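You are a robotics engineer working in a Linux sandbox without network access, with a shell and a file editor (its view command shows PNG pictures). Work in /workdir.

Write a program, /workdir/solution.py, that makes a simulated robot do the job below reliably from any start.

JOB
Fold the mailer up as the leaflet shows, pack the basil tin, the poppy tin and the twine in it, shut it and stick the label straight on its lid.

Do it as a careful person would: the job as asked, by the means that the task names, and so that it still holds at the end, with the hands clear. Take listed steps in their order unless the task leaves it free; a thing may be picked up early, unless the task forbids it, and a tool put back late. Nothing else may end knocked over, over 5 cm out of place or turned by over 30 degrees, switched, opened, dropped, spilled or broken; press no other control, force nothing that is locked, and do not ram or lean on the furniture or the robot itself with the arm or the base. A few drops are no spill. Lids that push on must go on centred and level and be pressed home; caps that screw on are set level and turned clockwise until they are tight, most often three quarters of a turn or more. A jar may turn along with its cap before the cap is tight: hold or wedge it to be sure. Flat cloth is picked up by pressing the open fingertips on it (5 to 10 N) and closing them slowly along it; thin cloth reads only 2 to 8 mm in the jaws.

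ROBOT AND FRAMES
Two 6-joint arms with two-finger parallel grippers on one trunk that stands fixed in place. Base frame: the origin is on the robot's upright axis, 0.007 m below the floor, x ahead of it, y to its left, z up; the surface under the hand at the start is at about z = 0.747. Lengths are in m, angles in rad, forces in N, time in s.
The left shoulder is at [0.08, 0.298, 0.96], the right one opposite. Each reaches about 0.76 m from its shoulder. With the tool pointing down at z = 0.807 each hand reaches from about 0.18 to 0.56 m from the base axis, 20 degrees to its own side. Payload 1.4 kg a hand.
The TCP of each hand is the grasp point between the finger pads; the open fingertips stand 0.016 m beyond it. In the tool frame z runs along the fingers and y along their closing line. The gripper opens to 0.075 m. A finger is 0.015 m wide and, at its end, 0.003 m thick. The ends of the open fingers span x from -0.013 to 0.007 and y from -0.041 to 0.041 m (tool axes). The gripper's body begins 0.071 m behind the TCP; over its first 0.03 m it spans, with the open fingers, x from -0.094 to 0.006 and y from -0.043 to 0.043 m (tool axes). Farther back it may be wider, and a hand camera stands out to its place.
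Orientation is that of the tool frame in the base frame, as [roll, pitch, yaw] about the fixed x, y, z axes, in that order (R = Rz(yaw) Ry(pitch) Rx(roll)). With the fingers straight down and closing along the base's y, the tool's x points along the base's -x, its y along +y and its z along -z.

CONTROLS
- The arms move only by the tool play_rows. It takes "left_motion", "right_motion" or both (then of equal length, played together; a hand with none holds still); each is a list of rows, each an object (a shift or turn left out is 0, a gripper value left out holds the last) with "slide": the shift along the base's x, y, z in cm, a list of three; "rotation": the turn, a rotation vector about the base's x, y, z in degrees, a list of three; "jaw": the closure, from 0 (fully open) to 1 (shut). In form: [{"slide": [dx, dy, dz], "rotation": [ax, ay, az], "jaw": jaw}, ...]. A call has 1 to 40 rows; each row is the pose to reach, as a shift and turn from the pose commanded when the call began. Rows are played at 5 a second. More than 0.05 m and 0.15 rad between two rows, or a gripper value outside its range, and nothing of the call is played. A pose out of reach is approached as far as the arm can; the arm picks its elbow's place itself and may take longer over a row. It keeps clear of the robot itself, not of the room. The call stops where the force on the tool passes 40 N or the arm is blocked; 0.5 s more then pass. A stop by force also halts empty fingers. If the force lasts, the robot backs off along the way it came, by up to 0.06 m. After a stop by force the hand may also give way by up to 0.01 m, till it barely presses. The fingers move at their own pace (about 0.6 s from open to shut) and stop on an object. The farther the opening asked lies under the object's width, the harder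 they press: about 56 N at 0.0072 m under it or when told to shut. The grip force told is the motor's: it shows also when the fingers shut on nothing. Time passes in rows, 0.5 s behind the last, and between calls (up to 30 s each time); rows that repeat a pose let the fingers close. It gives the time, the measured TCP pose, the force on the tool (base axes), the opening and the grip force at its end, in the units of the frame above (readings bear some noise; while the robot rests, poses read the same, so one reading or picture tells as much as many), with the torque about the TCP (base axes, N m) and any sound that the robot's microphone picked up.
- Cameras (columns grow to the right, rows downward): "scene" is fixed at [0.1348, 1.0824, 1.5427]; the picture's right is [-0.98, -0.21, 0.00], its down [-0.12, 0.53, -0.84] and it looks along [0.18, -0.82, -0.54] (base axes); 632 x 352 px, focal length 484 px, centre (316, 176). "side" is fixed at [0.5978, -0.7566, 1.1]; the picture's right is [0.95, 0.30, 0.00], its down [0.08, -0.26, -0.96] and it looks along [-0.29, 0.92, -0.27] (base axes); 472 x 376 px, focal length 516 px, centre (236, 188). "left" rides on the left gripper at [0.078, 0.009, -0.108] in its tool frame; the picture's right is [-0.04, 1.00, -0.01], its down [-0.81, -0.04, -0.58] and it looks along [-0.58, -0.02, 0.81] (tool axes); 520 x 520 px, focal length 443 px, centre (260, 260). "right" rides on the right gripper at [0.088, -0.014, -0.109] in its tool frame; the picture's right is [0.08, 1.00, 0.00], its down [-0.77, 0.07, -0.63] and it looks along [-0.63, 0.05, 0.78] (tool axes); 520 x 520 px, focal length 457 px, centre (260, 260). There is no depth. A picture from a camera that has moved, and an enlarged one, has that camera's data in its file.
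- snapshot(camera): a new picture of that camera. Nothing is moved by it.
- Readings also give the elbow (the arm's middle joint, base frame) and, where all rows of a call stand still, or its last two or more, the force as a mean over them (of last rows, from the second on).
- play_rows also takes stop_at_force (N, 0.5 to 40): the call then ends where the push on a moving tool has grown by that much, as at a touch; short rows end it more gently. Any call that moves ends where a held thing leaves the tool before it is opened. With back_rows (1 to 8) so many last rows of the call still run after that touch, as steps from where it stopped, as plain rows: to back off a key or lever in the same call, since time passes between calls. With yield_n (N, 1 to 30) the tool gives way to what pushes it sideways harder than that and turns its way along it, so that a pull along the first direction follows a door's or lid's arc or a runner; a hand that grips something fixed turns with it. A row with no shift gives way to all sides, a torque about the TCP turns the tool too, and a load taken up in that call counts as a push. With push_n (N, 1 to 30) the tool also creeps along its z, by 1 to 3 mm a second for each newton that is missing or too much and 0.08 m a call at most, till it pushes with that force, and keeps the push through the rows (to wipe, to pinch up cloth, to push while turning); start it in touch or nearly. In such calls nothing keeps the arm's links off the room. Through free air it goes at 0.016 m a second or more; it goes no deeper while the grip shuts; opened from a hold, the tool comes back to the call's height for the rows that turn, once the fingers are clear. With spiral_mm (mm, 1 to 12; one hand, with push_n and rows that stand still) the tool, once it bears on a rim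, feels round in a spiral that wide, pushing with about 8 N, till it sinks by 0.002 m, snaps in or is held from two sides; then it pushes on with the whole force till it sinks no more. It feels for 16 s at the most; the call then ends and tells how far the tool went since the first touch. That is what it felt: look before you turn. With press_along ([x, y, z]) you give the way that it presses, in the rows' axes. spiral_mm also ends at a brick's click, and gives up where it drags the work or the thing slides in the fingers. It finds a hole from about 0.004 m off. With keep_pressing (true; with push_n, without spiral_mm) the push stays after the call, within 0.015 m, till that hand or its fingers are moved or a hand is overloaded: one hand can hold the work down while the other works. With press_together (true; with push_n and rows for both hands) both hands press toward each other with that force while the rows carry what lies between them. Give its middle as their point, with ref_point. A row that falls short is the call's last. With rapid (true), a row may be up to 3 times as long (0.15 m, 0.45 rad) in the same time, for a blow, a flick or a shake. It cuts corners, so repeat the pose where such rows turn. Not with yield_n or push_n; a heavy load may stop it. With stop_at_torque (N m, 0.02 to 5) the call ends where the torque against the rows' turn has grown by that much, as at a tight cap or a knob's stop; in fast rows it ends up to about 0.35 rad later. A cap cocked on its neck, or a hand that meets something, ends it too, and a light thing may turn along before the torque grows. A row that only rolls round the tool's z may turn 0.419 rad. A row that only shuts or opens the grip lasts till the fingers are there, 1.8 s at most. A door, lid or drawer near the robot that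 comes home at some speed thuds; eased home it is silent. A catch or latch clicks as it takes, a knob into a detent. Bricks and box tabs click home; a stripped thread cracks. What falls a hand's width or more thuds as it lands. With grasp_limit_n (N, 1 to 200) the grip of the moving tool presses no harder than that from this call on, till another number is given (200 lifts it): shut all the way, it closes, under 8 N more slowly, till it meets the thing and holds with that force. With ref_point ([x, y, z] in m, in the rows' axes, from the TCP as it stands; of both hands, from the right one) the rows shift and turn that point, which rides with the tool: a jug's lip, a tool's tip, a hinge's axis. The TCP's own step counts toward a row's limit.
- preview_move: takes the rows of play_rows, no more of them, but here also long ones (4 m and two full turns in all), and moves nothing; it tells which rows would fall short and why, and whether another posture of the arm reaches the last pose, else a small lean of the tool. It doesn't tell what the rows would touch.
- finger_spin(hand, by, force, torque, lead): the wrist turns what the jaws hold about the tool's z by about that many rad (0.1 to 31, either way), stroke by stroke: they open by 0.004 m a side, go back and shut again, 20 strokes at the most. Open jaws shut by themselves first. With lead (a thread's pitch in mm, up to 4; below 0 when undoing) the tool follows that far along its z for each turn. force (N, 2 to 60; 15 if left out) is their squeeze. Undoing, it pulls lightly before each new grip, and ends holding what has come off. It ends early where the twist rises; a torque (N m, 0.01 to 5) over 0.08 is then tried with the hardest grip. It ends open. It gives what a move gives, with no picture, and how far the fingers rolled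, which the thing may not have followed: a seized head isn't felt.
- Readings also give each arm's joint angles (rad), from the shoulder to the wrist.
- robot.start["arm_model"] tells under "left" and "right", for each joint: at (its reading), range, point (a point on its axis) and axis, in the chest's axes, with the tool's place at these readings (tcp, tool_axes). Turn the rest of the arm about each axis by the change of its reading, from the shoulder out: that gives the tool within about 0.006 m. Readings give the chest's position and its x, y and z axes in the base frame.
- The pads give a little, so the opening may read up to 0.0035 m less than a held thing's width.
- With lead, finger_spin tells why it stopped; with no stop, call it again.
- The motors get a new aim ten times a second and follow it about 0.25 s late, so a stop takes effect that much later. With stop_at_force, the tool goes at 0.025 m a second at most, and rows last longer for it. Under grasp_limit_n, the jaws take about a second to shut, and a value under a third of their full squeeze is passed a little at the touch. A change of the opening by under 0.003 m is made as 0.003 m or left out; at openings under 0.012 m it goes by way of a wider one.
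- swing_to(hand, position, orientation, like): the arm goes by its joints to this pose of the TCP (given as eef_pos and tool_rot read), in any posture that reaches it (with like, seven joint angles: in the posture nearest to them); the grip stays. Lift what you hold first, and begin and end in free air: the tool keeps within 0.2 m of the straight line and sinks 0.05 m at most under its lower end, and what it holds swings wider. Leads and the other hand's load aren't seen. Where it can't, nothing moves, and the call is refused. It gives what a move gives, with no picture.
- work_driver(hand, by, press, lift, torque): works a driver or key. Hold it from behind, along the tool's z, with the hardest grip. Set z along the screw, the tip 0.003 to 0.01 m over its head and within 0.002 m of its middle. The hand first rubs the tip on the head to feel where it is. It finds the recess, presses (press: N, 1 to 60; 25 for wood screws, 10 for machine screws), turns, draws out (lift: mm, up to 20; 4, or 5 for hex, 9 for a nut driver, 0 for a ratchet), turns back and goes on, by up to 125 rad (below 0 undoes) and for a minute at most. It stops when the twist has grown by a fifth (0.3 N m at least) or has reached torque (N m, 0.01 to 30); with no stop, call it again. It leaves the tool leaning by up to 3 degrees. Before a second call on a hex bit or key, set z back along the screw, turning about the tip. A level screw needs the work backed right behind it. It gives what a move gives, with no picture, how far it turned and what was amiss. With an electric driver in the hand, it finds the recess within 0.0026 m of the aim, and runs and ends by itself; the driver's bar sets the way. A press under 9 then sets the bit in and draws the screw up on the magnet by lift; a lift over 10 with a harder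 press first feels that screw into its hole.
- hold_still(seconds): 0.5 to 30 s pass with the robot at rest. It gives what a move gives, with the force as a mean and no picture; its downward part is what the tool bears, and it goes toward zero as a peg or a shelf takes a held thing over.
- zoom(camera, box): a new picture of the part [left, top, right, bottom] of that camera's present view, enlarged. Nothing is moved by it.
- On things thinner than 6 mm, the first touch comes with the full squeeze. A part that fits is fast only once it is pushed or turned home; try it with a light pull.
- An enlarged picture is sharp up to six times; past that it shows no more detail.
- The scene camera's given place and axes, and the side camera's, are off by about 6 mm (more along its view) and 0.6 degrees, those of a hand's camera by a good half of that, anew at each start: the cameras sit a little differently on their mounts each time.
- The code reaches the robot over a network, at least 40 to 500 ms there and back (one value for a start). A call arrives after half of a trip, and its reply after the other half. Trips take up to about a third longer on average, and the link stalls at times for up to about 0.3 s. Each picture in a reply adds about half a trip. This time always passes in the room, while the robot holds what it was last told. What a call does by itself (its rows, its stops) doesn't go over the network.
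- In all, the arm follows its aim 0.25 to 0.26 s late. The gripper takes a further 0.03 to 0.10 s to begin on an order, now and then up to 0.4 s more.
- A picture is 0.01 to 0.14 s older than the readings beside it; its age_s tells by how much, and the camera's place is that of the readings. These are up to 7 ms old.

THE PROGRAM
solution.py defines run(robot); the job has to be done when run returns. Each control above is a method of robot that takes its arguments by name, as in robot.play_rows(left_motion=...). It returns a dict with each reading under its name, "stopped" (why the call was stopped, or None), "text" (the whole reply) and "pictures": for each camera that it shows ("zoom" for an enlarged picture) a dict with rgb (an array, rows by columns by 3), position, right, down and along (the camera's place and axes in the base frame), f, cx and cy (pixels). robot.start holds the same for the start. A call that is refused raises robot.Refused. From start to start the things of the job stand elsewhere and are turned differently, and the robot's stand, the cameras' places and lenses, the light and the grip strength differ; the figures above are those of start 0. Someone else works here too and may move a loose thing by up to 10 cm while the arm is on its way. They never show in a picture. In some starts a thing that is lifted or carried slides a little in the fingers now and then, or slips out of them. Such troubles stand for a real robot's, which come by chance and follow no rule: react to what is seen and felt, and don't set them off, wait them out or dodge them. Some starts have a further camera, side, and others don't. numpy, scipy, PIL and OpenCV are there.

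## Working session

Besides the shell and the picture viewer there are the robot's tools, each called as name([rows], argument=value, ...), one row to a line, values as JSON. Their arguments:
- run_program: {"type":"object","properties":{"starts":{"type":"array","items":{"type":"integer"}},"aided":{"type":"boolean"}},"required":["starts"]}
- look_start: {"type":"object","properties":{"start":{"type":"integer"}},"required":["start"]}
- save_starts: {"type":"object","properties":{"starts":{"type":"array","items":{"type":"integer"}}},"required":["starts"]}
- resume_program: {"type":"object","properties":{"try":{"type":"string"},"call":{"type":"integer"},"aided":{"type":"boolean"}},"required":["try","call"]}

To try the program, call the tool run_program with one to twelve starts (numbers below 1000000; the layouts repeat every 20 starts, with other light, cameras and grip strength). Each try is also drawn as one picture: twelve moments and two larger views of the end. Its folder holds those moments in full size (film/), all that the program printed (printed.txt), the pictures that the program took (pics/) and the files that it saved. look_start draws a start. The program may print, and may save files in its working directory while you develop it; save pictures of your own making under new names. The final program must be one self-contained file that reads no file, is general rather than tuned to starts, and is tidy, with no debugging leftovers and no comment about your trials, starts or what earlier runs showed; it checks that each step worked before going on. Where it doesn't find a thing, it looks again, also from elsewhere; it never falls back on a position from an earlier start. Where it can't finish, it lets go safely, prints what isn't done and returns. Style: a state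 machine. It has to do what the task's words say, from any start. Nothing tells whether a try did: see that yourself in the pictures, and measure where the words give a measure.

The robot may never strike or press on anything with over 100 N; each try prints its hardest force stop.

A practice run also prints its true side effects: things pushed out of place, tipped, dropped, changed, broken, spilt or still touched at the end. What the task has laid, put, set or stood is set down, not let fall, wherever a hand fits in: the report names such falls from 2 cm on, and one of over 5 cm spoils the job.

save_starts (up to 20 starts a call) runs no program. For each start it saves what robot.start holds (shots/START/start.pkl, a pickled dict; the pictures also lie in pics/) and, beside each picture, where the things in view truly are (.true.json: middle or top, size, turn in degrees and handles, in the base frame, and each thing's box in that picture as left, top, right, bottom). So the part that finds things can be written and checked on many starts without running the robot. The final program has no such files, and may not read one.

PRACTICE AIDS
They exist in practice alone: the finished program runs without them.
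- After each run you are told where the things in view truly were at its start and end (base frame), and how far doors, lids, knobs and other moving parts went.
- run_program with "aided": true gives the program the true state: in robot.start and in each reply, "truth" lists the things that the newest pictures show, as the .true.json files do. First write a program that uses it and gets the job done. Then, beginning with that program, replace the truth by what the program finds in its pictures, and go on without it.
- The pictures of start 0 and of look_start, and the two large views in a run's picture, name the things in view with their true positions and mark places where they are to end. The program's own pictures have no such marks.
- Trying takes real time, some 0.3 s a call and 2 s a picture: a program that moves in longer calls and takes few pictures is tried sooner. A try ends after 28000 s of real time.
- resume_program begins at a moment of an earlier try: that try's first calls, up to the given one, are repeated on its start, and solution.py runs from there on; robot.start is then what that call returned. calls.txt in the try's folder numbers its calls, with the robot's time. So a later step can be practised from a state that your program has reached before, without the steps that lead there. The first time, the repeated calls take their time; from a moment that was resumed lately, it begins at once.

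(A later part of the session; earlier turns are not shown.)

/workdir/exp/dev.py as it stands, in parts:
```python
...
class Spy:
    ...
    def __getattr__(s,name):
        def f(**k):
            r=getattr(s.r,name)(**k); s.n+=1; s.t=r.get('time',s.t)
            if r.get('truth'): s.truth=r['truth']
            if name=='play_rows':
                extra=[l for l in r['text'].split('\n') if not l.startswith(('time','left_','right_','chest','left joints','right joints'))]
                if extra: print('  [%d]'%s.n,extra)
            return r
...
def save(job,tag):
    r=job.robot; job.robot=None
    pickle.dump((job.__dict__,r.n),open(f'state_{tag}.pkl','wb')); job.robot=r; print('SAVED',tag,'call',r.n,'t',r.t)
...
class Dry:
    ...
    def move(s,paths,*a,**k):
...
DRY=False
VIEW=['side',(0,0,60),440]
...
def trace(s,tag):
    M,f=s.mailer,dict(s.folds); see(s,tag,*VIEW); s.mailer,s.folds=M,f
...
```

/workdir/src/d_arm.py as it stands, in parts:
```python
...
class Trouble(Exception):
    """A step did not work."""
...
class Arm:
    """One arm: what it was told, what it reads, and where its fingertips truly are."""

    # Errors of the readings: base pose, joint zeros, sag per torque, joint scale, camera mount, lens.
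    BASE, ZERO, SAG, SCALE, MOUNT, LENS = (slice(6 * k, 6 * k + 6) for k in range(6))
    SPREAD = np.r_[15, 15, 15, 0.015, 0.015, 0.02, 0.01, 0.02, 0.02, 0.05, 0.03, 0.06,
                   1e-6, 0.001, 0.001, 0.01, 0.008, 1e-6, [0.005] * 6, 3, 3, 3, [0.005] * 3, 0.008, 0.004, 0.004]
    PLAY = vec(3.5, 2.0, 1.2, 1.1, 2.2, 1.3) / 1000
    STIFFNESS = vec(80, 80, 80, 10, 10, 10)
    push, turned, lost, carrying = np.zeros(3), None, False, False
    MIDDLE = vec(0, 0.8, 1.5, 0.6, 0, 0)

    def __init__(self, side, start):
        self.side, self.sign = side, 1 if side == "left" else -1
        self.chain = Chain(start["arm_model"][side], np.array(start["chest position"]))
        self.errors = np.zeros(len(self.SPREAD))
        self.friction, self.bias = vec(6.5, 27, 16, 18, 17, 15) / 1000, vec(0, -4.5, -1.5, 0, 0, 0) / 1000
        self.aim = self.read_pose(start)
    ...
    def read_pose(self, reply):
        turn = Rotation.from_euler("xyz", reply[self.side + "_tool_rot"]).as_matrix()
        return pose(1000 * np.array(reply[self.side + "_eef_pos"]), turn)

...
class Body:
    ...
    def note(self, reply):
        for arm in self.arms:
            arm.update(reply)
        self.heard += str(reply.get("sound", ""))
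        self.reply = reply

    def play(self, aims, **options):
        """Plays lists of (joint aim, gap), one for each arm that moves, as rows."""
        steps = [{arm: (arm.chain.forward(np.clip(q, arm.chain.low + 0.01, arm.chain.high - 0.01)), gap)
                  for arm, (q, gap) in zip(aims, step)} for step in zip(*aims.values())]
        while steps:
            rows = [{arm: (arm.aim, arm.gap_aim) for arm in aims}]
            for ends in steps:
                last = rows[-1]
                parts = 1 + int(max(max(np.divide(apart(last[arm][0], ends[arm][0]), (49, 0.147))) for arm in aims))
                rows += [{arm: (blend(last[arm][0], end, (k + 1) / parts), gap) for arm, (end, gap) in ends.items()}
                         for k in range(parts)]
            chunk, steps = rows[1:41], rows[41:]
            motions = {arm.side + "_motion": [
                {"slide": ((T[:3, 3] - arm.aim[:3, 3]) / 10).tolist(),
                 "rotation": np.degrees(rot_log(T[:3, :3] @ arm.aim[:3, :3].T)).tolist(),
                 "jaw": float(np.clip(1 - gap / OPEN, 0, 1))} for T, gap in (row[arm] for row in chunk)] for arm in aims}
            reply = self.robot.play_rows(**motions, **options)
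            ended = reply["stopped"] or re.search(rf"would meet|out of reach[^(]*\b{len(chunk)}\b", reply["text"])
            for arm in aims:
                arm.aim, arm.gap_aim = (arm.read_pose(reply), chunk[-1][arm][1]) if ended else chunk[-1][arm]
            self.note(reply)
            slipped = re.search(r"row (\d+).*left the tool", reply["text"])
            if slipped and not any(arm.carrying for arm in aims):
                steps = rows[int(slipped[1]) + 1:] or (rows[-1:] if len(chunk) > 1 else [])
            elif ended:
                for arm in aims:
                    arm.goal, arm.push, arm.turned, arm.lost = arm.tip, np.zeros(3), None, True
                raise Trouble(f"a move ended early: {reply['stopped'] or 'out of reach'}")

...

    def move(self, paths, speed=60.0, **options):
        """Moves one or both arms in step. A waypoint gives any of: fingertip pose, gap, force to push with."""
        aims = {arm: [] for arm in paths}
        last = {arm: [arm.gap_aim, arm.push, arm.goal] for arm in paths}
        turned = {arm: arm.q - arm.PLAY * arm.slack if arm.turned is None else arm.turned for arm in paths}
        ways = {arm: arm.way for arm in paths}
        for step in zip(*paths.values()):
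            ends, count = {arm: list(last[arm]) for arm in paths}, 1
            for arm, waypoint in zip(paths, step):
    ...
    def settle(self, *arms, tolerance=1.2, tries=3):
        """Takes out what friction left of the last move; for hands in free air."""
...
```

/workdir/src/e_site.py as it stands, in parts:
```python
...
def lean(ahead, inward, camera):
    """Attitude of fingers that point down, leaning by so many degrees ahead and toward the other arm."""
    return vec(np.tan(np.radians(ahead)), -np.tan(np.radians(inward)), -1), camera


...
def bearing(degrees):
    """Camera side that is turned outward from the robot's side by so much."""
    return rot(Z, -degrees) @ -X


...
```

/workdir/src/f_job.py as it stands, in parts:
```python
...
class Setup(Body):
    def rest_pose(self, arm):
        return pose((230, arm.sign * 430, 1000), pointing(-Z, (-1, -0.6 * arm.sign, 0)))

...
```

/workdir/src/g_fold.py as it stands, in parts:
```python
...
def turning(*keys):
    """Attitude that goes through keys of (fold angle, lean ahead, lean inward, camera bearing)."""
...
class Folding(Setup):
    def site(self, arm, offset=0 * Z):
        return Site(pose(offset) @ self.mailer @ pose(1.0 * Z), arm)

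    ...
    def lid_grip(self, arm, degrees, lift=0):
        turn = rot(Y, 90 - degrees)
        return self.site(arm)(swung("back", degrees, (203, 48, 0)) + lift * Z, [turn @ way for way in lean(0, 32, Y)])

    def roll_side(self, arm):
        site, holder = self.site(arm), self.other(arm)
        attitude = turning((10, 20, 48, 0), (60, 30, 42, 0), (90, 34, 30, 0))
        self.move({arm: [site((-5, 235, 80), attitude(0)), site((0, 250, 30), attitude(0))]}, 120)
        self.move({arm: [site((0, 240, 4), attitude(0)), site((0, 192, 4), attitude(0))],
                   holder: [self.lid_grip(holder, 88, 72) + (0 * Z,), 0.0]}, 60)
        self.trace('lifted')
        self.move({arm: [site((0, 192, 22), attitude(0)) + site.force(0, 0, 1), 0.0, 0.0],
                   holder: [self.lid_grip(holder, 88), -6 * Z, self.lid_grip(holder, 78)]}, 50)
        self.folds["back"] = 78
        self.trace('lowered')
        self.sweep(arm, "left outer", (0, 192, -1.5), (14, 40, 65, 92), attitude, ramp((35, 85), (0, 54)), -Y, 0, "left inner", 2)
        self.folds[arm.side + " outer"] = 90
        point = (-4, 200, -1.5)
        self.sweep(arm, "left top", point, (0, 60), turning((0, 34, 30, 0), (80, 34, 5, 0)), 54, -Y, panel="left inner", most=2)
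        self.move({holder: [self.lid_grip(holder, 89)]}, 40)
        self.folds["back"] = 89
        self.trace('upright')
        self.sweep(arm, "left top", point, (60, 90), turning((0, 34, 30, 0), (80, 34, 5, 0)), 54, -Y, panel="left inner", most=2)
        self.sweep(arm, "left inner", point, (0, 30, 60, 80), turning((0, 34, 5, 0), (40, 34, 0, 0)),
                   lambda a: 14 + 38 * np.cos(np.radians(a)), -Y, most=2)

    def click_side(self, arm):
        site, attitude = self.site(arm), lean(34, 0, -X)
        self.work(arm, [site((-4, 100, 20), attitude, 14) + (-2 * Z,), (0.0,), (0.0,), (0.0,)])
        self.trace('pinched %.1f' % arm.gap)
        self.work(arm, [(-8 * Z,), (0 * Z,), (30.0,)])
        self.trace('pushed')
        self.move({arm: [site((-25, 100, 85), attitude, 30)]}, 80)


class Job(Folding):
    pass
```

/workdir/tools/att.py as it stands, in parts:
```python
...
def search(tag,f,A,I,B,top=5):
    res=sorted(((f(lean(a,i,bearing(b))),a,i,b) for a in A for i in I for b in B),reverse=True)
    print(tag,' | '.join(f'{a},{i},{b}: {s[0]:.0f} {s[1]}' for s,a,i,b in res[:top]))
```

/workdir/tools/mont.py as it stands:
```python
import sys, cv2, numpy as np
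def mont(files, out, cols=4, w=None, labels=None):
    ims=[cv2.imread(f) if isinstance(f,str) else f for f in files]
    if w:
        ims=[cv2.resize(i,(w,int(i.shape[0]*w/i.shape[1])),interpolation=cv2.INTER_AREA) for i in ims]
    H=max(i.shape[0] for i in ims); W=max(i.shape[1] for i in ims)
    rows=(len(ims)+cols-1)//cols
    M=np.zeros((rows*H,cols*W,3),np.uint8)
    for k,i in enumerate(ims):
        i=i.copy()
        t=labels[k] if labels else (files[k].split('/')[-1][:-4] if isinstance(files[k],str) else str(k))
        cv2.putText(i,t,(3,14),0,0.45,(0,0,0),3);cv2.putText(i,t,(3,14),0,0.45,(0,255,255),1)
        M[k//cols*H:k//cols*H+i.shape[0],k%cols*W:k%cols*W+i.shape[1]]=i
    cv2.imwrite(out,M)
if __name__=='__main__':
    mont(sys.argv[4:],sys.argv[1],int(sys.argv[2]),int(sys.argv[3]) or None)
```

resume_program(try="052_start11", call=267, aided=true)

```text
start 11: the program ran to its end; ended at 544 s after 6 calls; force stops 0; side effects: post mailer lid is still touched; post mailer flap is still touched; post mailer right side is still touched; post mailer right inner is still touched; picture: runs/053_start11/film.png
truly, at the start (base frame, m): mailer middle [0.361, -0.058, 0.743], turned -74.0 degrees; basil tin middle [0.692, 0.145, 0.751], turned -6.0 degrees; mailer inside top [0.365, -0.057, 0.744], turned -74.0 degrees; poppy tin middle [0.63, 0.215, 0.751], turned 133.0 degrees; twine middle [0.678, 0.315, 0.751], turned 63.0 degrees; label middle [0.569, -0.436, 0.816], turned -69.0 degrees; mailer right outer wall middle [0.398, -0.184, 0.743], turned to -0.0 degrees (shut 90.0, open 0.0); mailer right front ear middle [0.319, -0.2, 0.743], turned to -0.0 degrees (shut 90.0, open 0.0); mailer right wall top middle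 [0.406, -0.214, 0.743], turned to 0.0 degrees (shut 90.0, open 0.0); mailer right inner wall middle [0.415, -0.243, 0.743], turned to 0.0 degrees (shut 90.0, open 0.0); mailer front wall middle [0.283, -0.081, 0.743], turned to -0.0 degrees (shut 90.0, open 0.0); mailer right back ear middle [0.472, -0.154, 0.743], turned to 0.0 degrees (shut 90.0, open 0.0); mailer back wall middle [0.439, -0.035, 0.743], turned to -0.0 degrees (shut 90.0, open 0.0); mailer right lid wing middle [0.548, -0.12, 0.743], turned to 0.0 degrees (shut 90.0, open 0.0); mailer lid middle [0.516, -0.013, 0.743], turned to -0.0 degrees (shut 90.0, open 0.0); mailer left front ear middle [0.249, 0.037, 0.743], turned to -0.0 degrees (shut 90.0, open 0.0)
truly, at the end (base frame, m): mailer middle [0.362, 0.014, 0.743], turned -89.0 degrees; basil tin middle [0.692, 0.145, 0.751], turned -6.0 degrees; mailer inside top [0.366, 0.014, 0.744], turned -89.0 degrees; poppy tin middle [0.63, 0.215, 0.751], turned 133.0 degrees; twine middle [0.678, 0.315, 0.751], turned 63.0 degrees; label middle [0.569, -0.436, 0.816], turned -69.0 degrees; mailer right inner wall middle [0.363, -0.077, 0.773], turned to 92.0 degrees (shut 90.0, open 0.0); mailer right outer wall middle [0.364, -0.089, 0.771], turned to 90.4 degrees (shut 90.0, open 0.0); mailer right wall top middle [0.364, -0.086, 0.799], turned to 75.9 degrees (shut 90.0, open 0.0); mailer right front ear middle [0.33, -0.087, 0.772], turned to 90.0 degrees (shut 90.0, open 0.0); mailer right back ear middle [0.397, -0.086, 0.771], turned to 90.0 degrees (shut 90.0, open 0.0); mailer tuck flap middle [0.424, 0.015, 0.926], turned to 0.4 degrees (shut 90.0, open 0.0); mailer left lid wing middle [0.421, 0.127, 0.851], turned to -0.8 degrees (shut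 90.0, open 0.0); mailer lid middle [0.423, 0.015, 0.85], turned to 3.8 degrees (shut 90.0, open 0.0); mailer right lid wing middle [0.419, -0.097, 0.851], turned to 16.4 degrees (shut 90.0, open 0.0); mailer front wall middle [0.305, 0.013, 0.77], turned to 83.0 degrees (shut 90.0, open 0.0)
truly, parts that move: mailer right outer wall turns from 90 (shut) to 0 (open) degrees: -0 at the start, -0 to 92.6 on the way, 90.4 at the end; mailer right front ear turns from 90 (shut) to 0 (open) degrees: -0 at the start, -0 to 106.8 on the way, 90 at the end; mailer right wall top turns from 90 (shut) to 0 (open) degrees: 0 at the start, -0.1 to 86.1 on the way, 75.9 at the end; mailer right inner wall turns from 90 (shut) to 0 (open) degrees: 0 at the start, 0 to 92 on the way, 92 at the end; mailer front wall turns from 90 (shut) to 0 (open) degrees: -0 at the start, -0 to 83 on the way, 83 at the end; mailer right back ear turns from 90 (shut) to 0 (open) degrees: 0 at the start, 0 to 101.7 on the way, 90 at the end; mailer back wall turns from 90 (shut) to 0 (open) degrees: -0 at the start, -0 to 87.4 on the way, 71.4 at the end; mailer right lid wing turns from 90 (shut) to 0 (open) degrees: 0 at the start, 0 to 16.4 on the way, 16.4 at the end
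a gap 19.8 grip 4.5 [269] d [ 0. -0.  0.] -0.0  RI=87 RO=90 RT=80 RFE=90 RBE=90 L=4 RW=16 F=83 | l[ 61  50 150]F[ 3 -1  7] r[  1 -97  19]F[-2 -2 10]
c gap 18.6 grip 7.9 [271] d [ 0. -0.  0.] -0.1  RI=92 RO=90 RT=76 RFE=91 RBE=91 L=4 RW=16 F=83 | l[ 61  50 150]F[ 3 -1  6] r[  1 -98  18]F[-3 -4  8]
  [272] ["right hand out of reach, approached as far as the arm can: row 5 (row 5: the arm would meet the robot's body; short by 0.006 m and 0.017 rad)"]
TROUBLE a move ended early: out of reach
survey [273] d [ 0. -0. -0.] -0.0   | l[ 61  50 150]F[ 3 -1  5] r[ -2 -99  16]F[ 1 -1 13]
```

```bash
cd /workdir && cat > exp/e10.py <<'P'
STATE='/workdir/runs/052_start11/state_rolled.pkl'
def steps(job):
    L,R=job.arms; VIEW[:]='left',(0,-95,20),125
    s=job.site(R); A=lean(34,0,-X); mv=lambda *p,v=30,**k: job.move({R:list(p)},v,**k)
    def T(t): job.trace(t+' gap %.1f grip %.1f'%(R.gap,0 if DRY else job.reply['right_grip_force']))
    mv(s((0,99,19),A,14)+(-6*Z,),14.,grasp_limit_n=200); T('a')
    mv(-10*Z,9.5,9.5,9.5); T('c')
    mv(-14*Z); T('d')
    mv(s((0,100,16),lean(26,0,-X),9.5),s((0,100,16),A,9.5)); T('twist')
    mv(30.,0*Z); T('e')
    print(job.heard); DRY or print(job.reply['text'])
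P
./dry e10 | cut -c1-60
```

```text
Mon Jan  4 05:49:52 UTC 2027
   1 r   r:L=3(f56) r:RFE=4(f23) r:RO=0(f47) r:RT=2(f23) r:R
   2 r   r:L=3(f56) r:RFE=2(f23) r:RO=-2(f47) r:RT=-1(f23) r
   3 r  slab=10 r:L=3(f56) r:RFE=2(f23) r:RO=-2(f47) r:RT=-1
   4 r  slab=10 r:L=-9(f58) r:Fl=1(motor) r:RFE=2(f24) r:RBE
   5 r  slab=10 r:L=4(f55) r:RI=3(f14) r:RW=-6(f60)

calls 5 time 10
```

resume_program(try="052_start11", call=267, aided=true)

```text
start 11: the program ran to its end; ended at 553 s after 12 calls; force stops 0; side effects: post mailer lid is still touched; post mailer flap is still touched; picture: runs/054_start11/film.png
truly, at the start (base frame, m): mailer middle [0.361, -0.058, 0.743], turned -74.0 degrees; basil tin middle [0.692, 0.145, 0.751], turned -6.0 degrees; mailer inside top [0.365, -0.057, 0.744], turned -74.0 degrees; poppy tin middle [0.63, 0.215, 0.751], turned 133.0 degrees; twine middle [0.678, 0.315, 0.751], turned 63.0 degrees; label middle [0.569, -0.436, 0.816], turned -69.0 degrees; mailer right outer wall middle [0.398, -0.184, 0.743], turned to -0.0 degrees (shut 90.0, open 0.0); mailer right front ear middle [0.319, -0.2, 0.743], turned to -0.0 degrees (shut 90.0, open 0.0); mailer right wall top middle [0.406, -0.214, 0.743], turned to 0.0 degrees (shut 90.0, open 0.0); mailer right inner wall middle [0.415, -0.243, 0.743], turned to 0.0 degrees (shut 90.0, open 0.0); mailer front wall middle [0.283, -0.081, 0.743], turned to -0.0 degrees (shut 90.0, open 0.0); mailer right back ear middle [0.472, -0.154, 0.743], turned to 0.0 degrees (shut 90.0, open 0.0); mailer back wall middle [0.439, -0.035, 0.743], turned to -0.0 degrees (shut 90.0, open 0.0); mailer right lid wing middle [0.548, -0.12, 0.743], turned to 0.0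 degrees (shut 90.0, open 0.0); mailer lid middle [0.516, -0.013, 0.743], turned to -0.0 degrees (shut 90.0, open 0.0); mailer left front ear middle [0.249, 0.037, 0.743], turned to -0.0 degrees (shut 90.0, open 0.0)
truly, at the end (base frame, m): mailer middle [0.36, 0.014, 0.743], turned -89.0 degrees; basil tin middle [0.692, 0.145, 0.751], turned -6.0 degrees; mailer inside top [0.364, 0.015, 0.744], turned -89.0 degrees; poppy tin middle [0.63, 0.215, 0.751], turned 133.0 degrees; twine middle [0.678, 0.315, 0.751], turned 63.0 degrees; label middle [0.569, -0.436, 0.816], turned -69.0 degrees; mailer right outer wall middle [0.362, -0.089, 0.771], turned to 89.6 degrees (shut 90.0, open 0.0); mailer right inner wall middle [0.362, -0.082, 0.773], turned to 104.2 degrees (shut 90.0, open 0.0); mailer right front ear middle [0.328, -0.086, 0.772], turned to 89.4 degrees (shut 90.0, open 0.0); mailer right wall top middle [0.362, -0.086, 0.799], turned to 74.8 degrees (shut 90.0, open 0.0); mailer tuck flap middle [0.423, 0.015, 0.926], turned to 0.6 degrees (shut 90.0, open 0.0); mailer left lid wing middle [0.42, 0.127, 0.851], turned to -0.8 degrees (shut 90.0, open 0.0); mailer lid middle [0.421, 0.015, 0.85], turned to 3.5 degrees (shut 90.0, open 0.0); mailer right lid wing middle [0.418, -0.096, 0.851], turned to 15.2 degrees (shut 90.0, open 0.0); mailer front wall middle [0.303, 0.014, 0.77], turned to 82.6 degrees (shut 90.0, open 0.0); mailer back wall middle [0.417, 0.015, 0.77], turned to 84.6 degrees (shut 90.0, open 0.0)
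truly, parts that move: mailer right outer wall turns from 90 (shut) to 0 (open) degrees: -0 at the start, -0 to 90.5 on the way, 89.6 at the end; mailer right front ear turns from 90 (shut) to 0 (open) degrees: -0 at the start, -0 to 91.1 on the way, 89.4 at the end; mailer right wall top turns from 90 (shut) to 0 (open) degrees: 0 at the start, 0 to 86.1 on the way, 74.8 at the end; mailer right inner wall turns from 90 (shut) to 0 (open) degrees: 0 at the start, 0 to 107.2 on the way, 104.2 at the end; mailer front wall turns from 90 (shut) to 0 (open) degrees: -0 at the start, -0 to 83.1 on the way, 82.6 at the end; mailer right back ear turns from 90 (shut) to 0 (open) degrees: 0 at the start, 0 to 0 on the way, 0 at the end; mailer back wall turns from 90 (shut) to 0 (open) degrees: -0 at the start, -0 to 84.8 on the way, 84.6 at the end; mailer right lid wing turns from 90 (shut) to 0 (open) degrees: 0 at the start, 0 to 16.4 on the way, 15.2 at the end
a gap 17.4 grip 20.7 [269] d [ 0. -0. -0.] 0.0  RI=91 RO=90 RT=77 RFE=91 B=85 | l[ 61  50 150]F[ 3 -1  4] r[ -1 -98  23]F[-5 -6 12]
  [270] ['stopped in row 5 (right hand): the held thing left the tool; the commanded pose is now the measured one']
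c gap 9.9 grip 2.0 [272] d [-2.  1. -0.] -0.2  RI=106 RFE=90 RT=75 | l[ 62  49 151]F[ 0  0 -1] r[  -5 -103   10]F[1 0 3]
d gap 9.9 grip 1.8 [274] d [-2.  1. -0.] -0.3   | l[ 62  50 151]F[ 0 -1 -1] r[  -8 -104    7]F[2 1 7]
  [275] ['stopped in row 4 (right hand): the held thing left the tool; the commanded pose is now the measured one']
twist gap 9.6 grip 0.0 [277] d [-2.  1. -0.] -0.3   | l[ 62  50 151]F[ 0 -1 -1] r[  -7 -104    7]F[4 1 8]
e gap 29.8 grip 0.1 [279] d [-2.  0. -0.] -0.1   | l[ 62  50 151]F[0 0 0] r[   1 -105   16]F[ 0  0 -2]

time: 551.9
left_eef_pos: [0.4226, 0.0658, 0.9074]
left_tool_rot: [3.136, 0.564, 1.571]
left_ft_force: [0.3, -0.1, 0.0]
left_ft_torque: [0.06, 0.04, -0.02]
left_finger_gap: 0.0025
left_grip_force: 33.5
left_joint angles: [0.468, 0.464, 0.0, 1.56, 0.834, 1.075, -1.03]
left_elbow: [0.1829, 0.2379, 1.1959]
right_eef_pos: [0.3557, -0.0895, 0.7664]
right_tool_rot: [3.099, 0.548, 3.065]
right_ft_force: [-0.1, -0.1, -2.2]
right_ft_torque: [-0.03, 0.1, 0.01]
right_finger_gap: 0.0298
right_grip_force: 0.1
right_joint angles: [0.7, 0.454, 0.0, 2.269, -0.019, 1.911, 0.688]
right_elbow: [0.164, -0.2131, 1.1969]
right joints allow a turn about the tool's z of: [1.396, -2.793]
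chest position: [0.0001, 0.0001, 0.9599]
chest axes: [[1.0, 0.0, 0.0], [0.0, 1.0, 0.0], [0.0, 0.0, 1.0]]
```

```bash
cd /workdir && cat > exp/e10.py <<'P'
STATE='/workdir/runs/052_start11/state_rolled.pkl'
def steps(job):
    L,R=job.arms; VIEW[:]='left',(0,-95,20),125
    s=job.site(R); A=lean(34,0,-X); mv=lambda *p,v=30,**k: job.move({R:list(p)},v,**k)
    def T(t): job.trace(t+' gap %.1f grip %.1f'%(R.gap,0 if DRY else job.reply['right_grip_force']))
    mv(s((0,99,19),A,14)+(-6*Z,),14.,grasp_limit_n=200); T('a')
    mv(-10*Z,9.5,9.5,9.5); T('c')
    mv(30.,0*Z); mv(s((-10,100,75),A,30),s((-6,100,68),A,0),v=80); T('e'); save(job,'caught')
    mv(s((-4,100,59),A,0),-12*Z); T('pressed'); mv(0*Z,s((-20,130,90),A,0)); T('off'); job.survey(); save(job,'side')
    print(job.heard); DRY or print(job.reply.keys())
P
./mk e10
```

```text
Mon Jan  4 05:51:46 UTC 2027
```

resume_program(try="052_start11", call=267, aided=true)

```text
start 11: the program ran to its end; ended at 558 s after 13 calls; force stops 0; side effects: post mailer lid is still touched; post mailer flap is still touched; picture: runs/055_start11/film.png
truly, at the start (base frame, m): mailer middle [0.361, -0.058, 0.743], turned -74.0 degrees; basil tin middle [0.692, 0.145, 0.751], turned -6.0 degrees; mailer inside top [0.365, -0.057, 0.744], turned -74.0 degrees; poppy tin middle [0.63, 0.215, 0.751], turned 133.0 degrees; twine middle [0.678, 0.315, 0.751], turned 63.0 degrees; label middle [0.569, -0.436, 0.816], turned -69.0 degrees; mailer right outer wall middle [0.398, -0.184, 0.743], turned to -0.0 degrees (shut 90.0, open 0.0); mailer right front ear middle [0.319, -0.2, 0.743], turned to -0.0 degrees (shut 90.0, open 0.0); mailer right wall top middle [0.406, -0.214, 0.743], turned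 to 0.0 degrees (shut 90.0, open 0.0); mailer right inner wall middle [0.415, -0.243, 0.743], turned to 0.0 degrees (shut 90.0, open 0.0); mailer front wall middle [0.283, -0.081, 0.743], turned to -0.0 degrees (shut 90.0, open 0.0); mailer right back ear middle [0.472, -0.154, 0.743], turned to 0.0 degrees (shut 90.0, open 0.0); mailer back wall middle [0.439, -0.035, 0.743], turned to -0.0 degrees (shut 90.0, open 0.0); mailer right lid wing middle [0.548, -0.12, 0.743], turned to 0.0 degrees (shut 90.0, open 0.0); mailer lid middle [0.516, -0.013, 0.743], turned to -0.0 degrees (shut 90.0, open 0.0); mailer left front ear middle [0.249, 0.037, 0.743], turned to -0.0 degrees (shut 90.0, open 0.0)
truly, at the end (base frame, m): mailer middle [0.362, 0.014, 0.743], turned -89.0 degrees; basil tin middle [0.692, 0.145, 0.751], turned -6.0 degrees; mailer inside top [0.366, 0.014, 0.744], turned -89.0 degrees; poppy tin middle [0.63, 0.215, 0.751], turned 133.0 degrees; twine middle [0.678, 0.315, 0.751], turned 63.0 degrees; label middle [0.569, -0.436, 0.816], turned -69.0 degrees; mailer tuck flap middle [0.424, 0.015, 0.926], turned to 0.4 degrees (shut 90.0, open 0.0); mailer right wall top middle [0.364, -0.086, 0.799], turned to 72.6 degrees (shut 90.0, open 0.0); mailer right lid wing middle [0.419, -0.096, 0.851], turned to 16.4 degrees (shut 90.0, open 0.0); mailer left lid wing middle [0.421, 0.127, 0.851], turned to -0.8 degrees (shut 90.0, open 0.0); mailer lid middle [0.423, 0.015, 0.85], turned to 3.5 degrees (shut 90.0, open 0.0); mailer right front ear middle [0.33, -0.086, 0.772], turned to 89.5 degrees (shut 90.0, open 0.0); mailer right inner wall middle [0.364, -0.082, 0.773], turned to 106.3 degrees (shut 90.0, open 0.0); mailer right outer wall middle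 [0.364, -0.089, 0.771], turned to 89.7 degrees (shut 90.0, open 0.0); mailer left back ear middle [0.394, 0.118, 0.771], turned to 82.2 degrees (shut 90.0, open 0.0); mailer back wall middle [0.419, 0.015, 0.77], turned to 85.0 degrees (shut 90.0, open 0.0)
truly, parts that move: mailer right outer wall turns from 90 (shut) to 0 (open) degrees: -0 at the start, -0 to 90.6 on the way, 89.7 at the end; mailer right front ear turns from 90 (shut) to 0 (open) degrees: -0 at the start, -0 to 91.3 on the way, 89.5 at the end; mailer right wall top turns from 90 (shut) to 0 (open) degrees: 0 at the start, 0 to 86.1 on the way, 72.6 at the end; mailer right inner wall turns from 90 (shut) to 0 (open) degrees: 0 at the start, 0 to 110.3 on the way, 106.3 at the end; mailer front wall turns from 90 (shut) to 0 (open) degrees: -0 at the start, -0 to 83.1 on the way, 82.5 at the end; mailer right back ear turns from 90 (shut) to 0 (open) degrees: 0 at the start, 0 to 0 on the way, 0 at the end; mailer back wall turns from 90 (shut) to 0 (open) degrees: -0 at the start, -0 to 85 on the way, 85 at the end; mailer right lid wing turns from 90 (shut) to 0 (open) degrees: 0 at the start, 0 to 16.4 on the way, 16.4 at the end
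a gap 17.0 grip 24.1 [269] d [ 0. -0. -0.] 0.0  RI=91 RO=91 RT=77 RFE=91 B=85 | l[ 61  50 150]F[ 3 -1  5] r[  0 -98  23]F[-4 -7 12]
  [270] ['stopped in row 6 (right hand): the held thing left the tool; the commanded pose is now the measured one']
c gap 9.9 grip 0.8 [272] d [ 0.  0. -0.] -0.1  RFE=90 RI=109 RT=72 | l[ 61  50 151]F[-1  0  1] r[ -10 -103    9]F[ 3  1 -1]
e gap 0.0 grip 38.7 [275] d [ 0.  0. -0.] -0.1  RI=107 | l[ 61  49 151]F[0 0 2] r[  2 -98  83]F[-2 -1  1]
SAVED caught call 275 t 547.3
pressed gap 0.0 grip 39.5 [277] d [ 0.  0. -0.] -0.1   | l[ 61  49 151]F[ 0 -2  0] r[ -11 -110   61]F[3 2 6]
off gap 0.0 grip 39.2 [279] d [ 0.  0. -0.] -0.0   | l[ 61  50 151]F[-1  1  1] r[ -12 -130  107]F[ 2  3 -1]
survey [280] d [ 0.  0. -0.] -0.0   | l[ 61  50 151]F[-1  1  1] r[ -12 -130  107]F[ 2  3 -1]
SAVED side call 280 t 556.3

dict_keys(['stopped', 'text', 'time', 'left_eef_pos', 'left_tool_rot', 'left_ft_force', 'left_ft_torque', 'left_finger_gap', 'left_grip_force', 'left_joint angles', 'left_elbow', 'right_eef_pos', 'right_tool_rot', 'right_ft_force', 'right_ft_torque', 'right_finger_gap', 'right_grip_force', 'right_joint angles', 'right_elbow', "right joints allow a turn about the tool's z of", 'chest position', 'chest axes', 'truth', 'pictures'])
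```

```bash
cd /workdir && python3 - <<'P'
s=open('src/d_arm.py').read()
a=s.index("            ended = reply"); b=s.index("    def move(self")
s=s[:a]+'''            ended = reply["stopped"] or re.search(rf"would meet|out of reach[^(]*\\b{len(chunk)}\\b", reply["text"])
            for arm in aims:
                arm.aim, arm.gap_aim = (arm.read_pose(reply), chunk[-1][arm][1]) if ended else chunk[-1][arm]
            self.note(reply)
            if ended:
                self.regain()
            slipped = re.search(r"row (\\d+).*left the tool", reply["text"])
            if slipped and not any(arm.carrying for arm in aims):
                steps = rows[int(slipped[1]) + 1:] or (rows[-1:] if len(chunk) > 1 else [])
            elif ended:
                for arm in aims:
                    arm.goal, arm.push, arm.turned = arm.tip, np.zeros(3), None
                raise Trouble(f"a move ended early: {reply['stopped'] or 'out of reach'}")

    def regain(self):
        """After a call that ended early the commanded poses are unknown; a swing to a given pose settles each."""
        for arm in self.arms:
            try:
                self.note(self.robot.swing_to(hand=arm.side, position=(arm.aim[:3, 3] / 1000).tolist(),
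                                              orientation=Rotation.from_matrix(arm.aim[:3, :3]).as_euler("xyz").tolist()))
            except self.robot.Refused as e:
                print('regain refused', e)
                arm.aim = arm.read

'''+s[b:]
s=s.replace("push, turned, lost, carrying = np.zeros(3), None, False, False","push, turned, carrying = np.zeros(3), None, False")
open('src/d_arm.py','w').write(s)
s=open('exp/dev.py').read()
s=s.replace("if name=='play_rows':","if name in('play_rows','swing_to'):")
open('exp/dev.py','w').write(s)
P
cat > exp/e10.py <<'P'
STATE='/workdir/runs/052_start11/state_rolled.pkl'
def steps(job):
    L,R=job.arms; VIEW[:]='left',(0,-95,20),125
    s=job.site(R); A=lean(34,0,-X); mv=lambda *p,v=30,**k: job.move({R:list(p)},v,**k)
    def T(t): job.trace(t+' gap %.1f grip %.1f'%(R.gap,0 if DRY else job.reply['right_grip_force']))
    mv(s((0,100,11),A,19)+(-4*Z,),grasp_limit_n=200); T('a')
    mv(10.,10.,10.,10.); T('c')
    mv(30.,0*Z); B=lean(10,15,Y); mv(s((-20,100,85),A,30),s((-10,110,85),B,40),s((0,100,68),B,40),v=80); job.settle(R); T('e'); save(job,'caught')
    VIEW[:]='side',(0,-100,40),150
    mv(s((0,100,60),B,40),-10*Z); T('pressed'); mv(-20*Z); T('pressed'); mv(0*Z,s((-20,130,90),B,40)); T('off'); job.survey(); save(job,'side')
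    print(job.heard)
P
./dry e10 | grep -E "hands|slab|motor|joint" | cut -c1-90
```

```text
(no output)
```

resume_program(try="052_start11", call=267, aided=true)

```text
start 11: the program ran to its end; ended at 569 s after 20 calls; force stops 0; side effects: post mailer lid is still touched; post mailer flap is still touched; picture: runs/056_start11/film.png
truly, at the start (base frame, m): mailer middle [0.361, -0.058, 0.743], turned -74.0 degrees; basil tin middle [0.692, 0.145, 0.751], turned -6.0 degrees; mailer inside top [0.365, -0.057, 0.744], turned -74.0 degrees; poppy tin middle [0.63, 0.215, 0.751], turned 133.0 degrees; twine middle [0.678, 0.315, 0.751], turned 63.0 degrees; label middle [0.569, -0.436, 0.816], turned -69.0 degrees; mailer right outer wall middle [0.398, -0.184, 0.743], turned to -0.0 degrees (shut 90.0, open 0.0); mailer right front ear middle [0.319, -0.2, 0.743], turned to -0.0 degrees (shut 90.0, open 0.0); mailer right wall top middle [0.406, -0.214, 0.743], turned to 0.0 degrees (shut 90.0, open 0.0); mailer right inner wall middle [0.415, -0.243, 0.743], turned to 0.0 degrees (shut 90.0, open 0.0); mailer front wall middle [0.283, -0.081, 0.743], turned to -0.0 degrees (shut 90.0, open 0.0); mailer right back ear middle [0.472, -0.154, 0.743], turned to 0.0 degrees (shut 90.0, open 0.0); mailer back wall middle [0.439, -0.035, 0.743], turned to -0.0 degrees (shut 90.0, open 0.0); mailer right lid wing middle [0.548, -0.12, 0.743], turned to 0.0 degrees (shut 90.0, open 0.0); mailer lid middle [0.516, -0.013, 0.743], turned to -0.0 degrees (shut 90.0, open 0.0); mailer left front ear middle [0.249, 0.037, 0.743], turned to -0.0 degrees (shut 90.0, open 0.0)
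truly, at the end (base frame, m): mailer middle [0.363, 0.015, 0.744], turned -89.0 degrees; basil tin middle [0.692, 0.145, 0.751], turned -6.0 degrees; mailer inside top [0.367, 0.015, 0.745], turned -89.0 degrees; poppy tin middle [0.63, 0.215, 0.751], turned 133.0 degrees; twine middle [0.678, 0.315, 0.751], turned 63.0 degrees; label middle [0.569, -0.436, 0.816], turned -69.0 degrees; mailer tuck flap middle [0.424, 0.016, 0.926], turned to 0.6 degrees (shut 90.0, open 0.0); mailer right wall top middle [0.365, -0.085, 0.799], turned to 80.5 degrees (shut 90.0, open 0.0); mailer left lid wing middle [0.421, 0.128, 0.851], turned to -0.8 degrees (shut 90.0, open 0.0); mailer lid middle [0.422, 0.016, 0.85], turned to 1.9 degrees (shut 90.0, open 0.0); mailer right lid wing middle [0.419, -0.095, 0.851], turned to 16.4 degrees (shut 90.0, open 0.0); mailer right front ear middle [0.334, -0.086, 0.771], turned to 89.5 degrees (shut 90.0, open 0.0); mailer right outer wall middle [0.365, -0.089, 0.771], turned to 89.5 degrees (shut 90.0, open 0.0); mailer right inner wall middle [0.365, -0.082, 0.773], turned to 98.7 degrees (shut 90.0, open 0.0); mailer left back ear middle [0.394, 0.118, 0.771], turned to 82.2 degrees (shut 90.0, open 0.0); mailer back wall middle [0.419, 0.016, 0.771], turned to 86.9 degrees (shut 90.0, open 0.0)
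truly, parts that move: mailer right outer wall turns from 90 (shut) to 0 (open) degrees: -0 at the start, -0 to 90.1 on the way, 89.5 at the end; mailer right front ear turns from 90 (shut) to 0 (open) degrees: -0 at the start, -0 to 90.6 on the way, 89.5 at the end; mailer right wall top turns from 90 (shut) to 0 (open) degrees: 0 at the start, 0 to 86.1 on the way, 80.5 at the end; mailer right inner wall turns from 90 (shut) to 0 (open) degrees: 0 at the start, 0 to 102.1 on the way, 98.7 at the end; mailer front wall turns from 90 (shut) to 0 (open) degrees: -0 at the start, -0 to 83.1 on the way, 83 at the end; mailer right back ear turns from 90 (shut) to 0 (open) degrees: 0 at the start, 0 to 0 on the way, 0 at the end; mailer back wall turns from 90 (shut) to 0 (open) degrees: -0 at the start, -0 to 86.9 on the way, 86.9 at the end; mailer right lid wing turns from 90 (shut) to 0 (open) degrees: 0 at the start, 0 to 16.4 on the way, 16.4 at the end
a gap 19.5 grip 8.9 [269] d [ 0.  0. -0.] -0.1  RI=84 RT=82 B=85 | l[ 61  50 150]F[ 3 -2  5] r[  1 -98  21]F[-6 -1 16]
  [270] ['stopped in row 2 (right hand): the held thing left the tool; the commanded pose is now the measured one']
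c gap 9.3 grip 3.3 [274] d [ 1.  1. -0.] -0.2  RI=102 RT=78 | l[ 60  50 151]F[ 3 -2  5] r[   1 -102   12]F[0 1 5]
e gap 38.7 grip 0.1 [280] d [ 1.  1. -0.] 0.0   | l[ 60  50 151]F[ 2 -2  6] r[  -4 -103   67]F[1 1 2]
SAVED caught call 280 t 555.1
pressed gap 38.4 grip 0.1 [282] d [ 1.  1. -0.] 0.0   | l[ 60  50 151]F[ 3 -2  4] r[  -3 -103   63]F[ 0  1 14]
pressed gap 38.1 grip 0.0 [284] d [ 1.  1. -0.] 0.2  RT=80 RI=99 | l[ 60  50 150]F[ 2 -1  4] r[  -7 -106   59]F[-1  1 24]
  [285] ['heard: click, click']
off gap 38.7 grip 0.1 [286] d [2. 1. 0.] -0.0 tilt[1] L=2 B=87 | l[ 59  50 150]F[ 3 -1  7] r[ -21 -130   91]F[ 1  2 -1]
survey [287] d [2. 1. 0.] -0.0 tilt[1]  | l[ 59  50 150]F[ 3 -1  7] r[ -21 -130   91]F[ 1  2 -1]
SAVED side call 287 t 567.7
```

```bash
cd /workdir && python3 tools/mont.py v/a.png 3 472 $(ls runs/056_start11/pics/*zoom.png | tail -4 | head -3); tail -8 runs/056_start11/calls.txt | cut -c1-200
```

```text
280 555.6 s zoom
281 558.6 s play_rows
282 559.0 s zoom
283 561.7 s play_rows
284 562.1 s zoom
285 567.7 s play_rows
286 568.1 s zoom
287 568.7 s zoom
```

View /workdir/v/a.png

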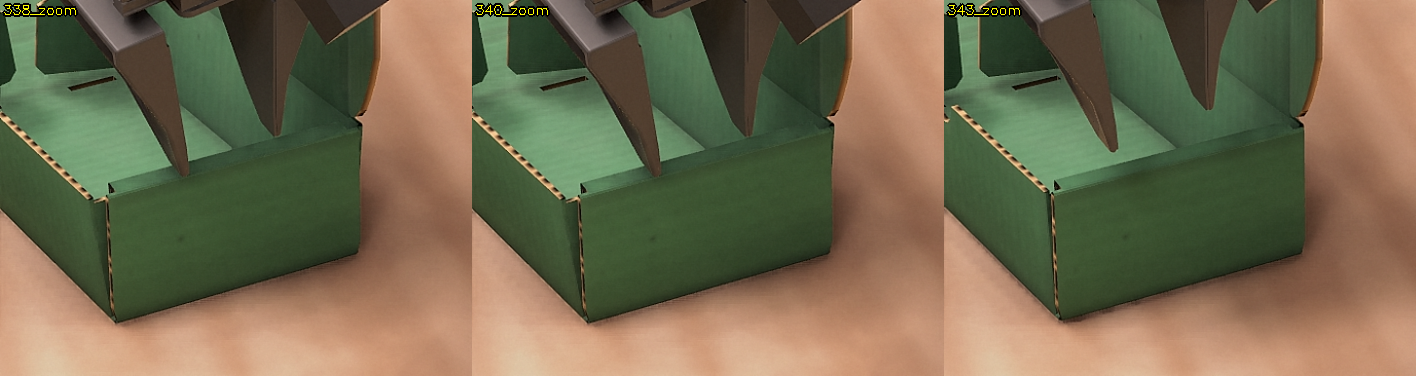

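```bash
cd /workdir && python3 - <<'P'
s=open('src/g_fold.py').read()
a=s.index("    def click_side"); b=s.index("class Job")
s=s[:a]+'''    def click_side(self, arm):
        site, attitude, upright = self.site(arm), lean(34, 0, -X), lean(10, 15, Y)
        self.heard = ""
        self.move({arm: [site((0, 100, 11), attitude, 19) + (-4 * Z,)]}, 30, grasp_limit_n=200)
        self.move({arm: [10.0] * 4})
        self.trace('pinched %.1f' % arm.gap)
        self.move({arm: [30.0, 0 * Z, site((-20, 100, 85), attitude, 30), site((-10, 110, 85), upright, 40)]}, 80)
        for y in (95, 91, 99):
            self.move({arm: [site((0, y, 68), upright, 40)]}, 80)
            self.settle(arm)
            self.move({arm: [site((0, y, 60), upright, 40), -20 * Z, 40.0, 40.0, 0 * Z, site((0, y, 70), upright, 40)]}, 60)
            self.trace('pressed')
            if self.heard.count("click") >= 2:
                break
        self.move({arm: [site((-20, 150, 100), upright, 40)]}, 120)

    def grip_lid(self, arm):
        degrees = self.folds["back"]
        self.move({arm: [self.site(arm)((-20, 150, 230), lean(0, 32, Y), 50)]
                   + [self.lid_grip(arm, degrees, lift) + (50.0,) for lift in (90, 0)]}, 150)
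        self.settle(arm, tolerance=2)
        self.move({arm: [0.0] * 3 + [-4 * Z]}, grasp_limit_n=40)

    def leave_lid(self, arm):
        self.move({arm: [self.lid_grip(arm, 86), 0 * Z, 50.0, self.lid_grip(arm, 86, 90) + (50.0,),
                         self.site(arm)((-20, 170, 230), lean(0, 32, Y), 50)]}, 120)


'''+s[b:]
open('src/g_fold.py','w').write(s)
s=open('src/d_arm.py').read()
s=s.replace('''self.heard += str(reply.get("sound", ""))''','''self.heard += " ".join(re.findall("heard:.*", reply["text"]))''')
open('src/d_arm.py','w').write(s)
P
cat > exp/e11.py <<'P'
STATE='/workdir/runs/056_start11/state_side.pkl'
def steps(job):
    L,R=job.arms; VIEW[:]='scene',(0,60,50),330
    job.move({R:[job.site(R)((-20,170,130),lean(10,15,Y),40)]},120)
    job.leave_lid(L); job.survey(); job.grip_lid(R); job.move({L:[job.site(L)((-20,235,150),lean(20,40,bearing(30)))]},150); job.survey(); save(job,'held')
    job.roll_side(L); job.click_side(L); job.leave_lid(R); job.move({a:[job.rest_pose(a)] for a in job.arms},150); job.survey(); save(job,'tray'); print(job.heard)
P
./dry e11 | grep -E "hands|slab|motor|joint|Err|line" | cut -c1-90
```

```text
   28 r leave_lid joint=0.15#3 r:L=2(f16) r:Fl=-12(f62)
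   29 lr  joint=0.05#3 
```

resume_program(try="056_start11", call=287, aided=true)

```text
start 11: the program ran to its end; ended at 677 s after 55 calls; force stops 0; side effects: none; picture: runs/057_start11/film.png
truly, at the start (base frame, m): mailer middle [0.361, -0.058, 0.743], turned -74.0 degrees; basil tin middle [0.692, 0.145, 0.751], turned -6.0 degrees; mailer inside top [0.365, -0.057, 0.744], turned -74.0 degrees; poppy tin middle [0.63, 0.215, 0.751], turned 133.0 degrees; twine middle [0.678, 0.315, 0.751], turned 63.0 degrees; label middle [0.569, -0.436, 0.816], turned -69.0 degrees; mailer right outer wall middle [0.398, -0.184, 0.743], turned to -0.0 degrees (shut 90.0, open 0.0); mailer right front ear middle [0.319, -0.2, 0.743], turned to -0.0 degrees (shut 90.0, open 0.0); mailer right wall top middle [0.406, -0.214, 0.743], turned to 0.0 degrees (shut 90.0, open 0.0); mailer right inner wall middle [0.415, -0.243, 0.743], turned to 0.0 degrees (shut 90.0, open 0.0); mailer front wall middle [0.283, -0.081, 0.743], turned to -0.0 degrees (shut 90.0, open 0.0); mailer right back ear middle [0.472, -0.154, 0.743], turned to 0.0 degrees (shut 90.0, open 0.0); mailer back wall middle [0.439, -0.035, 0.743], turned to -0.0 degrees (shut 90.0, open 0.0); mailer right lid wing middle [0.548, -0.12, 0.743], turned to 0.0 degrees (shut 90.0, open 0.0); mailer lid middle [0.516, -0.013, 0.743], turned to -0.0 degrees (shut 90.0, open 0.0); mailer left front ear middle [0.249, 0.037, 0.743], turned to -0.0 degrees (shut 90.0, open 0.0)
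truly, at the end (base frame, m): mailer middle [0.362, 0.01, 0.743], turned -89.0 degrees; basil tin middle [0.692, 0.145, 0.751], turned -6.0 degrees; mailer inside top [0.366, 0.01, 0.744], turned -89.0 degrees; poppy tin middle [0.63, 0.215, 0.751], turned 133.0 degrees; twine middle [0.678, 0.315, 0.751], turned 63.0 degrees; label middle [0.569, -0.436, 0.816], turned -69.0 degrees; mailer left inner wall middle [0.359, 0.148, 0.807], turned to 31.8 degrees (shut 90.0, open 0.0); mailer left wall top middle [0.359, 0.158, 0.779], turned to 45.1 degrees (shut 90.0, open 0.0); mailer left lid wing middle [0.417, 0.123, 0.851], turned to -0.8 degrees (shut 90.0, open 0.0); mailer right lid wing middle [0.416, -0.1, 0.851], turned to 16.3 degrees (shut 90.0, open 0.0); mailer right wall top middle [0.364, -0.09, 0.799], turned to 80.5 degrees (shut 90.0, open 0.0); mailer left outer wall middle [0.359, 0.135, 0.759], turned to 36.5 degrees (shut 90.0, open 0.0); mailer left front ear middle [0.329, 0.112, 0.769], turned to 84.0 degrees (shut 90.0, open 0.0); mailer right front ear middle [0.334, -0.091, 0.769], turned to 89.5 degrees (shut 90.0, open 0.0); mailer right outer wall middle [0.364, -0.094, 0.771], turned to 89.6 degrees (shut 90.0, open 0.0); mailer right inner wall middle [0.364, -0.087, 0.772], turned to 98.7 degrees (shut 90.0, open 0.0)
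truly, parts that move: mailer right outer wall turns from 90 (shut) to 0 (open) degrees: -0 at the start, -0 to 90.1 on the way, 89.6 at the end; mailer right front ear turns from 90 (shut) to 0 (open) degrees: -0 at the start, -0 to 90.6 on the way, 89.5 at the end; mailer right wall top turns from 90 (shut) to 0 (open) degrees: 0 at the start, 0 to 86.1 on the way, 80.5 at the end; mailer right inner wall turns from 90 (shut) to 0 (open) degrees: 0 at the start, 0 to 102.1 on the way, 98.7 at the end; mailer front wall turns from 90 (shut) to 0 (open) degrees: -0 at the start, -0 to 89.4 on the way, 89.4 at the end; mailer right back ear turns from 90 (shut) to 0 (open) degrees: 0 at the start, 0 to 89.5 on the way, 89.5 at the end; mailer back wall turns from 90 (shut) to 0 (open) degrees: -0 at the start, -0 to 88.4 on the way, 88.4 at the end; mailer right lid wing turns from 90 (shut) to 0 (open) degrees: 0 at the start, 0 to 16.4 on the way, 16.3 at the end
survey [290] d [ 0. -0. -0.] 0.2  F=88 | r[ -21 -171  132]F[ 1  0 -2]
survey [297] d [-4.  0.  1.] -0.5 tilt[1] L=-0 | l[-21 235 150]F[0 0 1] r[ 62 -49 145]F[-1 -1  4]
SAVED held call 297 t 590.7
lifted [300] d [-1. -4. 72.] -0.6 tilt[1]  | l[ -5 195 -68]F[ 2  2 -2] r[ 59 -48 147]F[ 1 -1 -2]
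lowered [302] d [-2. -6. 11.] -0.1 tilt[13] LI=7 LT=8 L=2 LO=11 | l[ -1 200  10]F[ 2  1 -2] r[ 88 -48 129]F[-4 -2  5]
LO 40 f1.2 short -1 [304] d [ 1. -7. 11.] 0.9 tilt[13] LI=9 LT=10 LO=31 | l[  8 182  47]F[ 3  2 -2] r[ 83 -49 130]F[-2 -2  5]
LO 65 f0.9 short -2 [306] d [ 4. -7. 10.] 0.9 tilt[12] LI=5 LT=6 LO=58 LFE=86 LBE=86 | l[  3 161  64]F[2 3 0] r[ 80 -49 131]F[-4 -1  5]
LO 92 f0.5 short -0 [308] d [ 5. -7. 10.] 0.9 tilt[12] LO=90 LFE=89 LBE=89 | l[  0 132  69]F[ 0  2 -2] r[ 78 -49 131]F[-3 -1  3]
LT 60 f2.5 short 0 [310] d [ 1. -8. 10.] 0.9 tilt[10] LT=68 LI=12 L=-2 | l[ -4 103  62]F[-2  4  2] r[ 81 -49 131]F[-4 -2  5]
upright [312] d [-6. -7. -1.] 0.5  LT=60 LI=7 L=-0 | l[ -2 103  70]F[-2  3  1] r[ 59 -49 146]F[ 3 -1  6]
LT 90 f2.5 short -5 [314] d [-6. -7. -1.] 0.5  LT=98 LI=9 | l[ -2 100  50]F[0 1 3] r[ 59 -49 146]F[ 2 -1  4]
LI 30 f3.0 short -1 [316] d [-5. -6. -1.] 0.7  LI=29 | l[ 1 95 39]F[-2  0  2] r[ 59 -50 146]F[ 3 -1  5]
LI 60 f2.8 short -0 [318] d [-5. -5. -1.] -0.0  LI=58 | l[  1 100  28]F[ 0 -2  4] r[ 59 -50 146]F[4 1 5]
LI 80 f2.8 short 7 [320] d [-4. -4. -1.] -0.4  LI=63 | l[ 1 97 26]F[-3 -4 11] r[ 59 -49 146]F[3 1 3]
pinched 18.3 [323] d [-2. -5. -1.] -0.6  LI=78 LT=85 | l[ 1 98 25]F[-10   5  21] r[ 58 -50 146]F[3 0 5]
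pressed [330] d [-4. -5. -1.] -0.5  LI=38 LBE=82 LFE=83 LT=52 LO=36 | l[ 5 99 72]F[-1  1 -2] r[ 59 -49 146]F[2 1 4]
pressed [334] d [-4. -5. -1.] -0.5   | l[ 5 97 72]F[-1 -1 -2] r[ 59 -49 146]F[3 0 4]
pressed [338] d [-4. -6. -1.] -0.5   | l[  6 106  73]F[ 0 -1 -2] r[ 59 -49 146]F[2 1 5]
survey [342] d [ 2. -5. -1.] 0.7  LI=32 LT=45 |
SAVED tray call 342 t 676.1
```

```bash
cd /workdir && python3 - <<'P'
s=open('src/g_fold.py').read()
s=s.replace("def roll_side(self, arm):","def roll_side(self, arm, leaning):").replace("self.lid_grip(holder, 78)","self.lid_grip(holder, leaning)").replace('self.folds["back"] = 78','self.folds["back"] = leaning')
s=s.replace('''point, (0, 30, 60, 80), turning((0, 34, 5, 0), (40, 34, 0, 0)),
                   lambda a: 14 + 38 * np.cos(np.radians(a)), -Y, most=2)''','''point, (0, 30, 60), turning((0, 34, 5, 0), (40, 34, 0, 0)),
                   lambda a: 12 + 43 * np.cos(np.radians(a)), -Y, most=2)''').replace("point = (-4, 200, -1.5)","point = (-4, 206, -1.5)")
s=s.replace('''        self.move({arm: [site((0, 100, 11), attitude, 19) + (-4 * Z,)]}, 30, grasp_limit_n=200)
        self.move({arm: [10.0] * 4})
''','''        self.move({arm: [site((0, 89, 9), attitude, 32) + (-5 * Z,), 0 * Z]}, 30, grasp_limit_n=200)
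        self.trace('low')
        self.move({arm: [site((0, 100, 10), attitude, 9.7), 9.7, 9.7]}, 30)
        self.trace('pinched %.1f' % arm.gap)
        self.move({arm: [site((0, 100, 5), attitude, 9.7) + (-6 * Z,)]}, 30)
''')
open('src/g_fold.py','w').write(s)
P
cat > exp/e11.py <<'P'
STATE='/workdir/runs/057_start11/state_held.pkl'
def steps(job):
    L,R=job.arms; VIEW[:]='scene',(0,60,50),330
    job.roll_side(L,87); save(job,'rolled'); job.click_side(L); job.leave_lid(R); job.move({a:[job.rest_pose(a)] for a in job.arms},150); job.survey(); save(job,'tray'); print(job.heard)
P
./dry e11 | grep -E "hands|slab|motor|joint|Err|line" | cut -c1-90
```

```text
   24 lr  joint=0.05#3 
```

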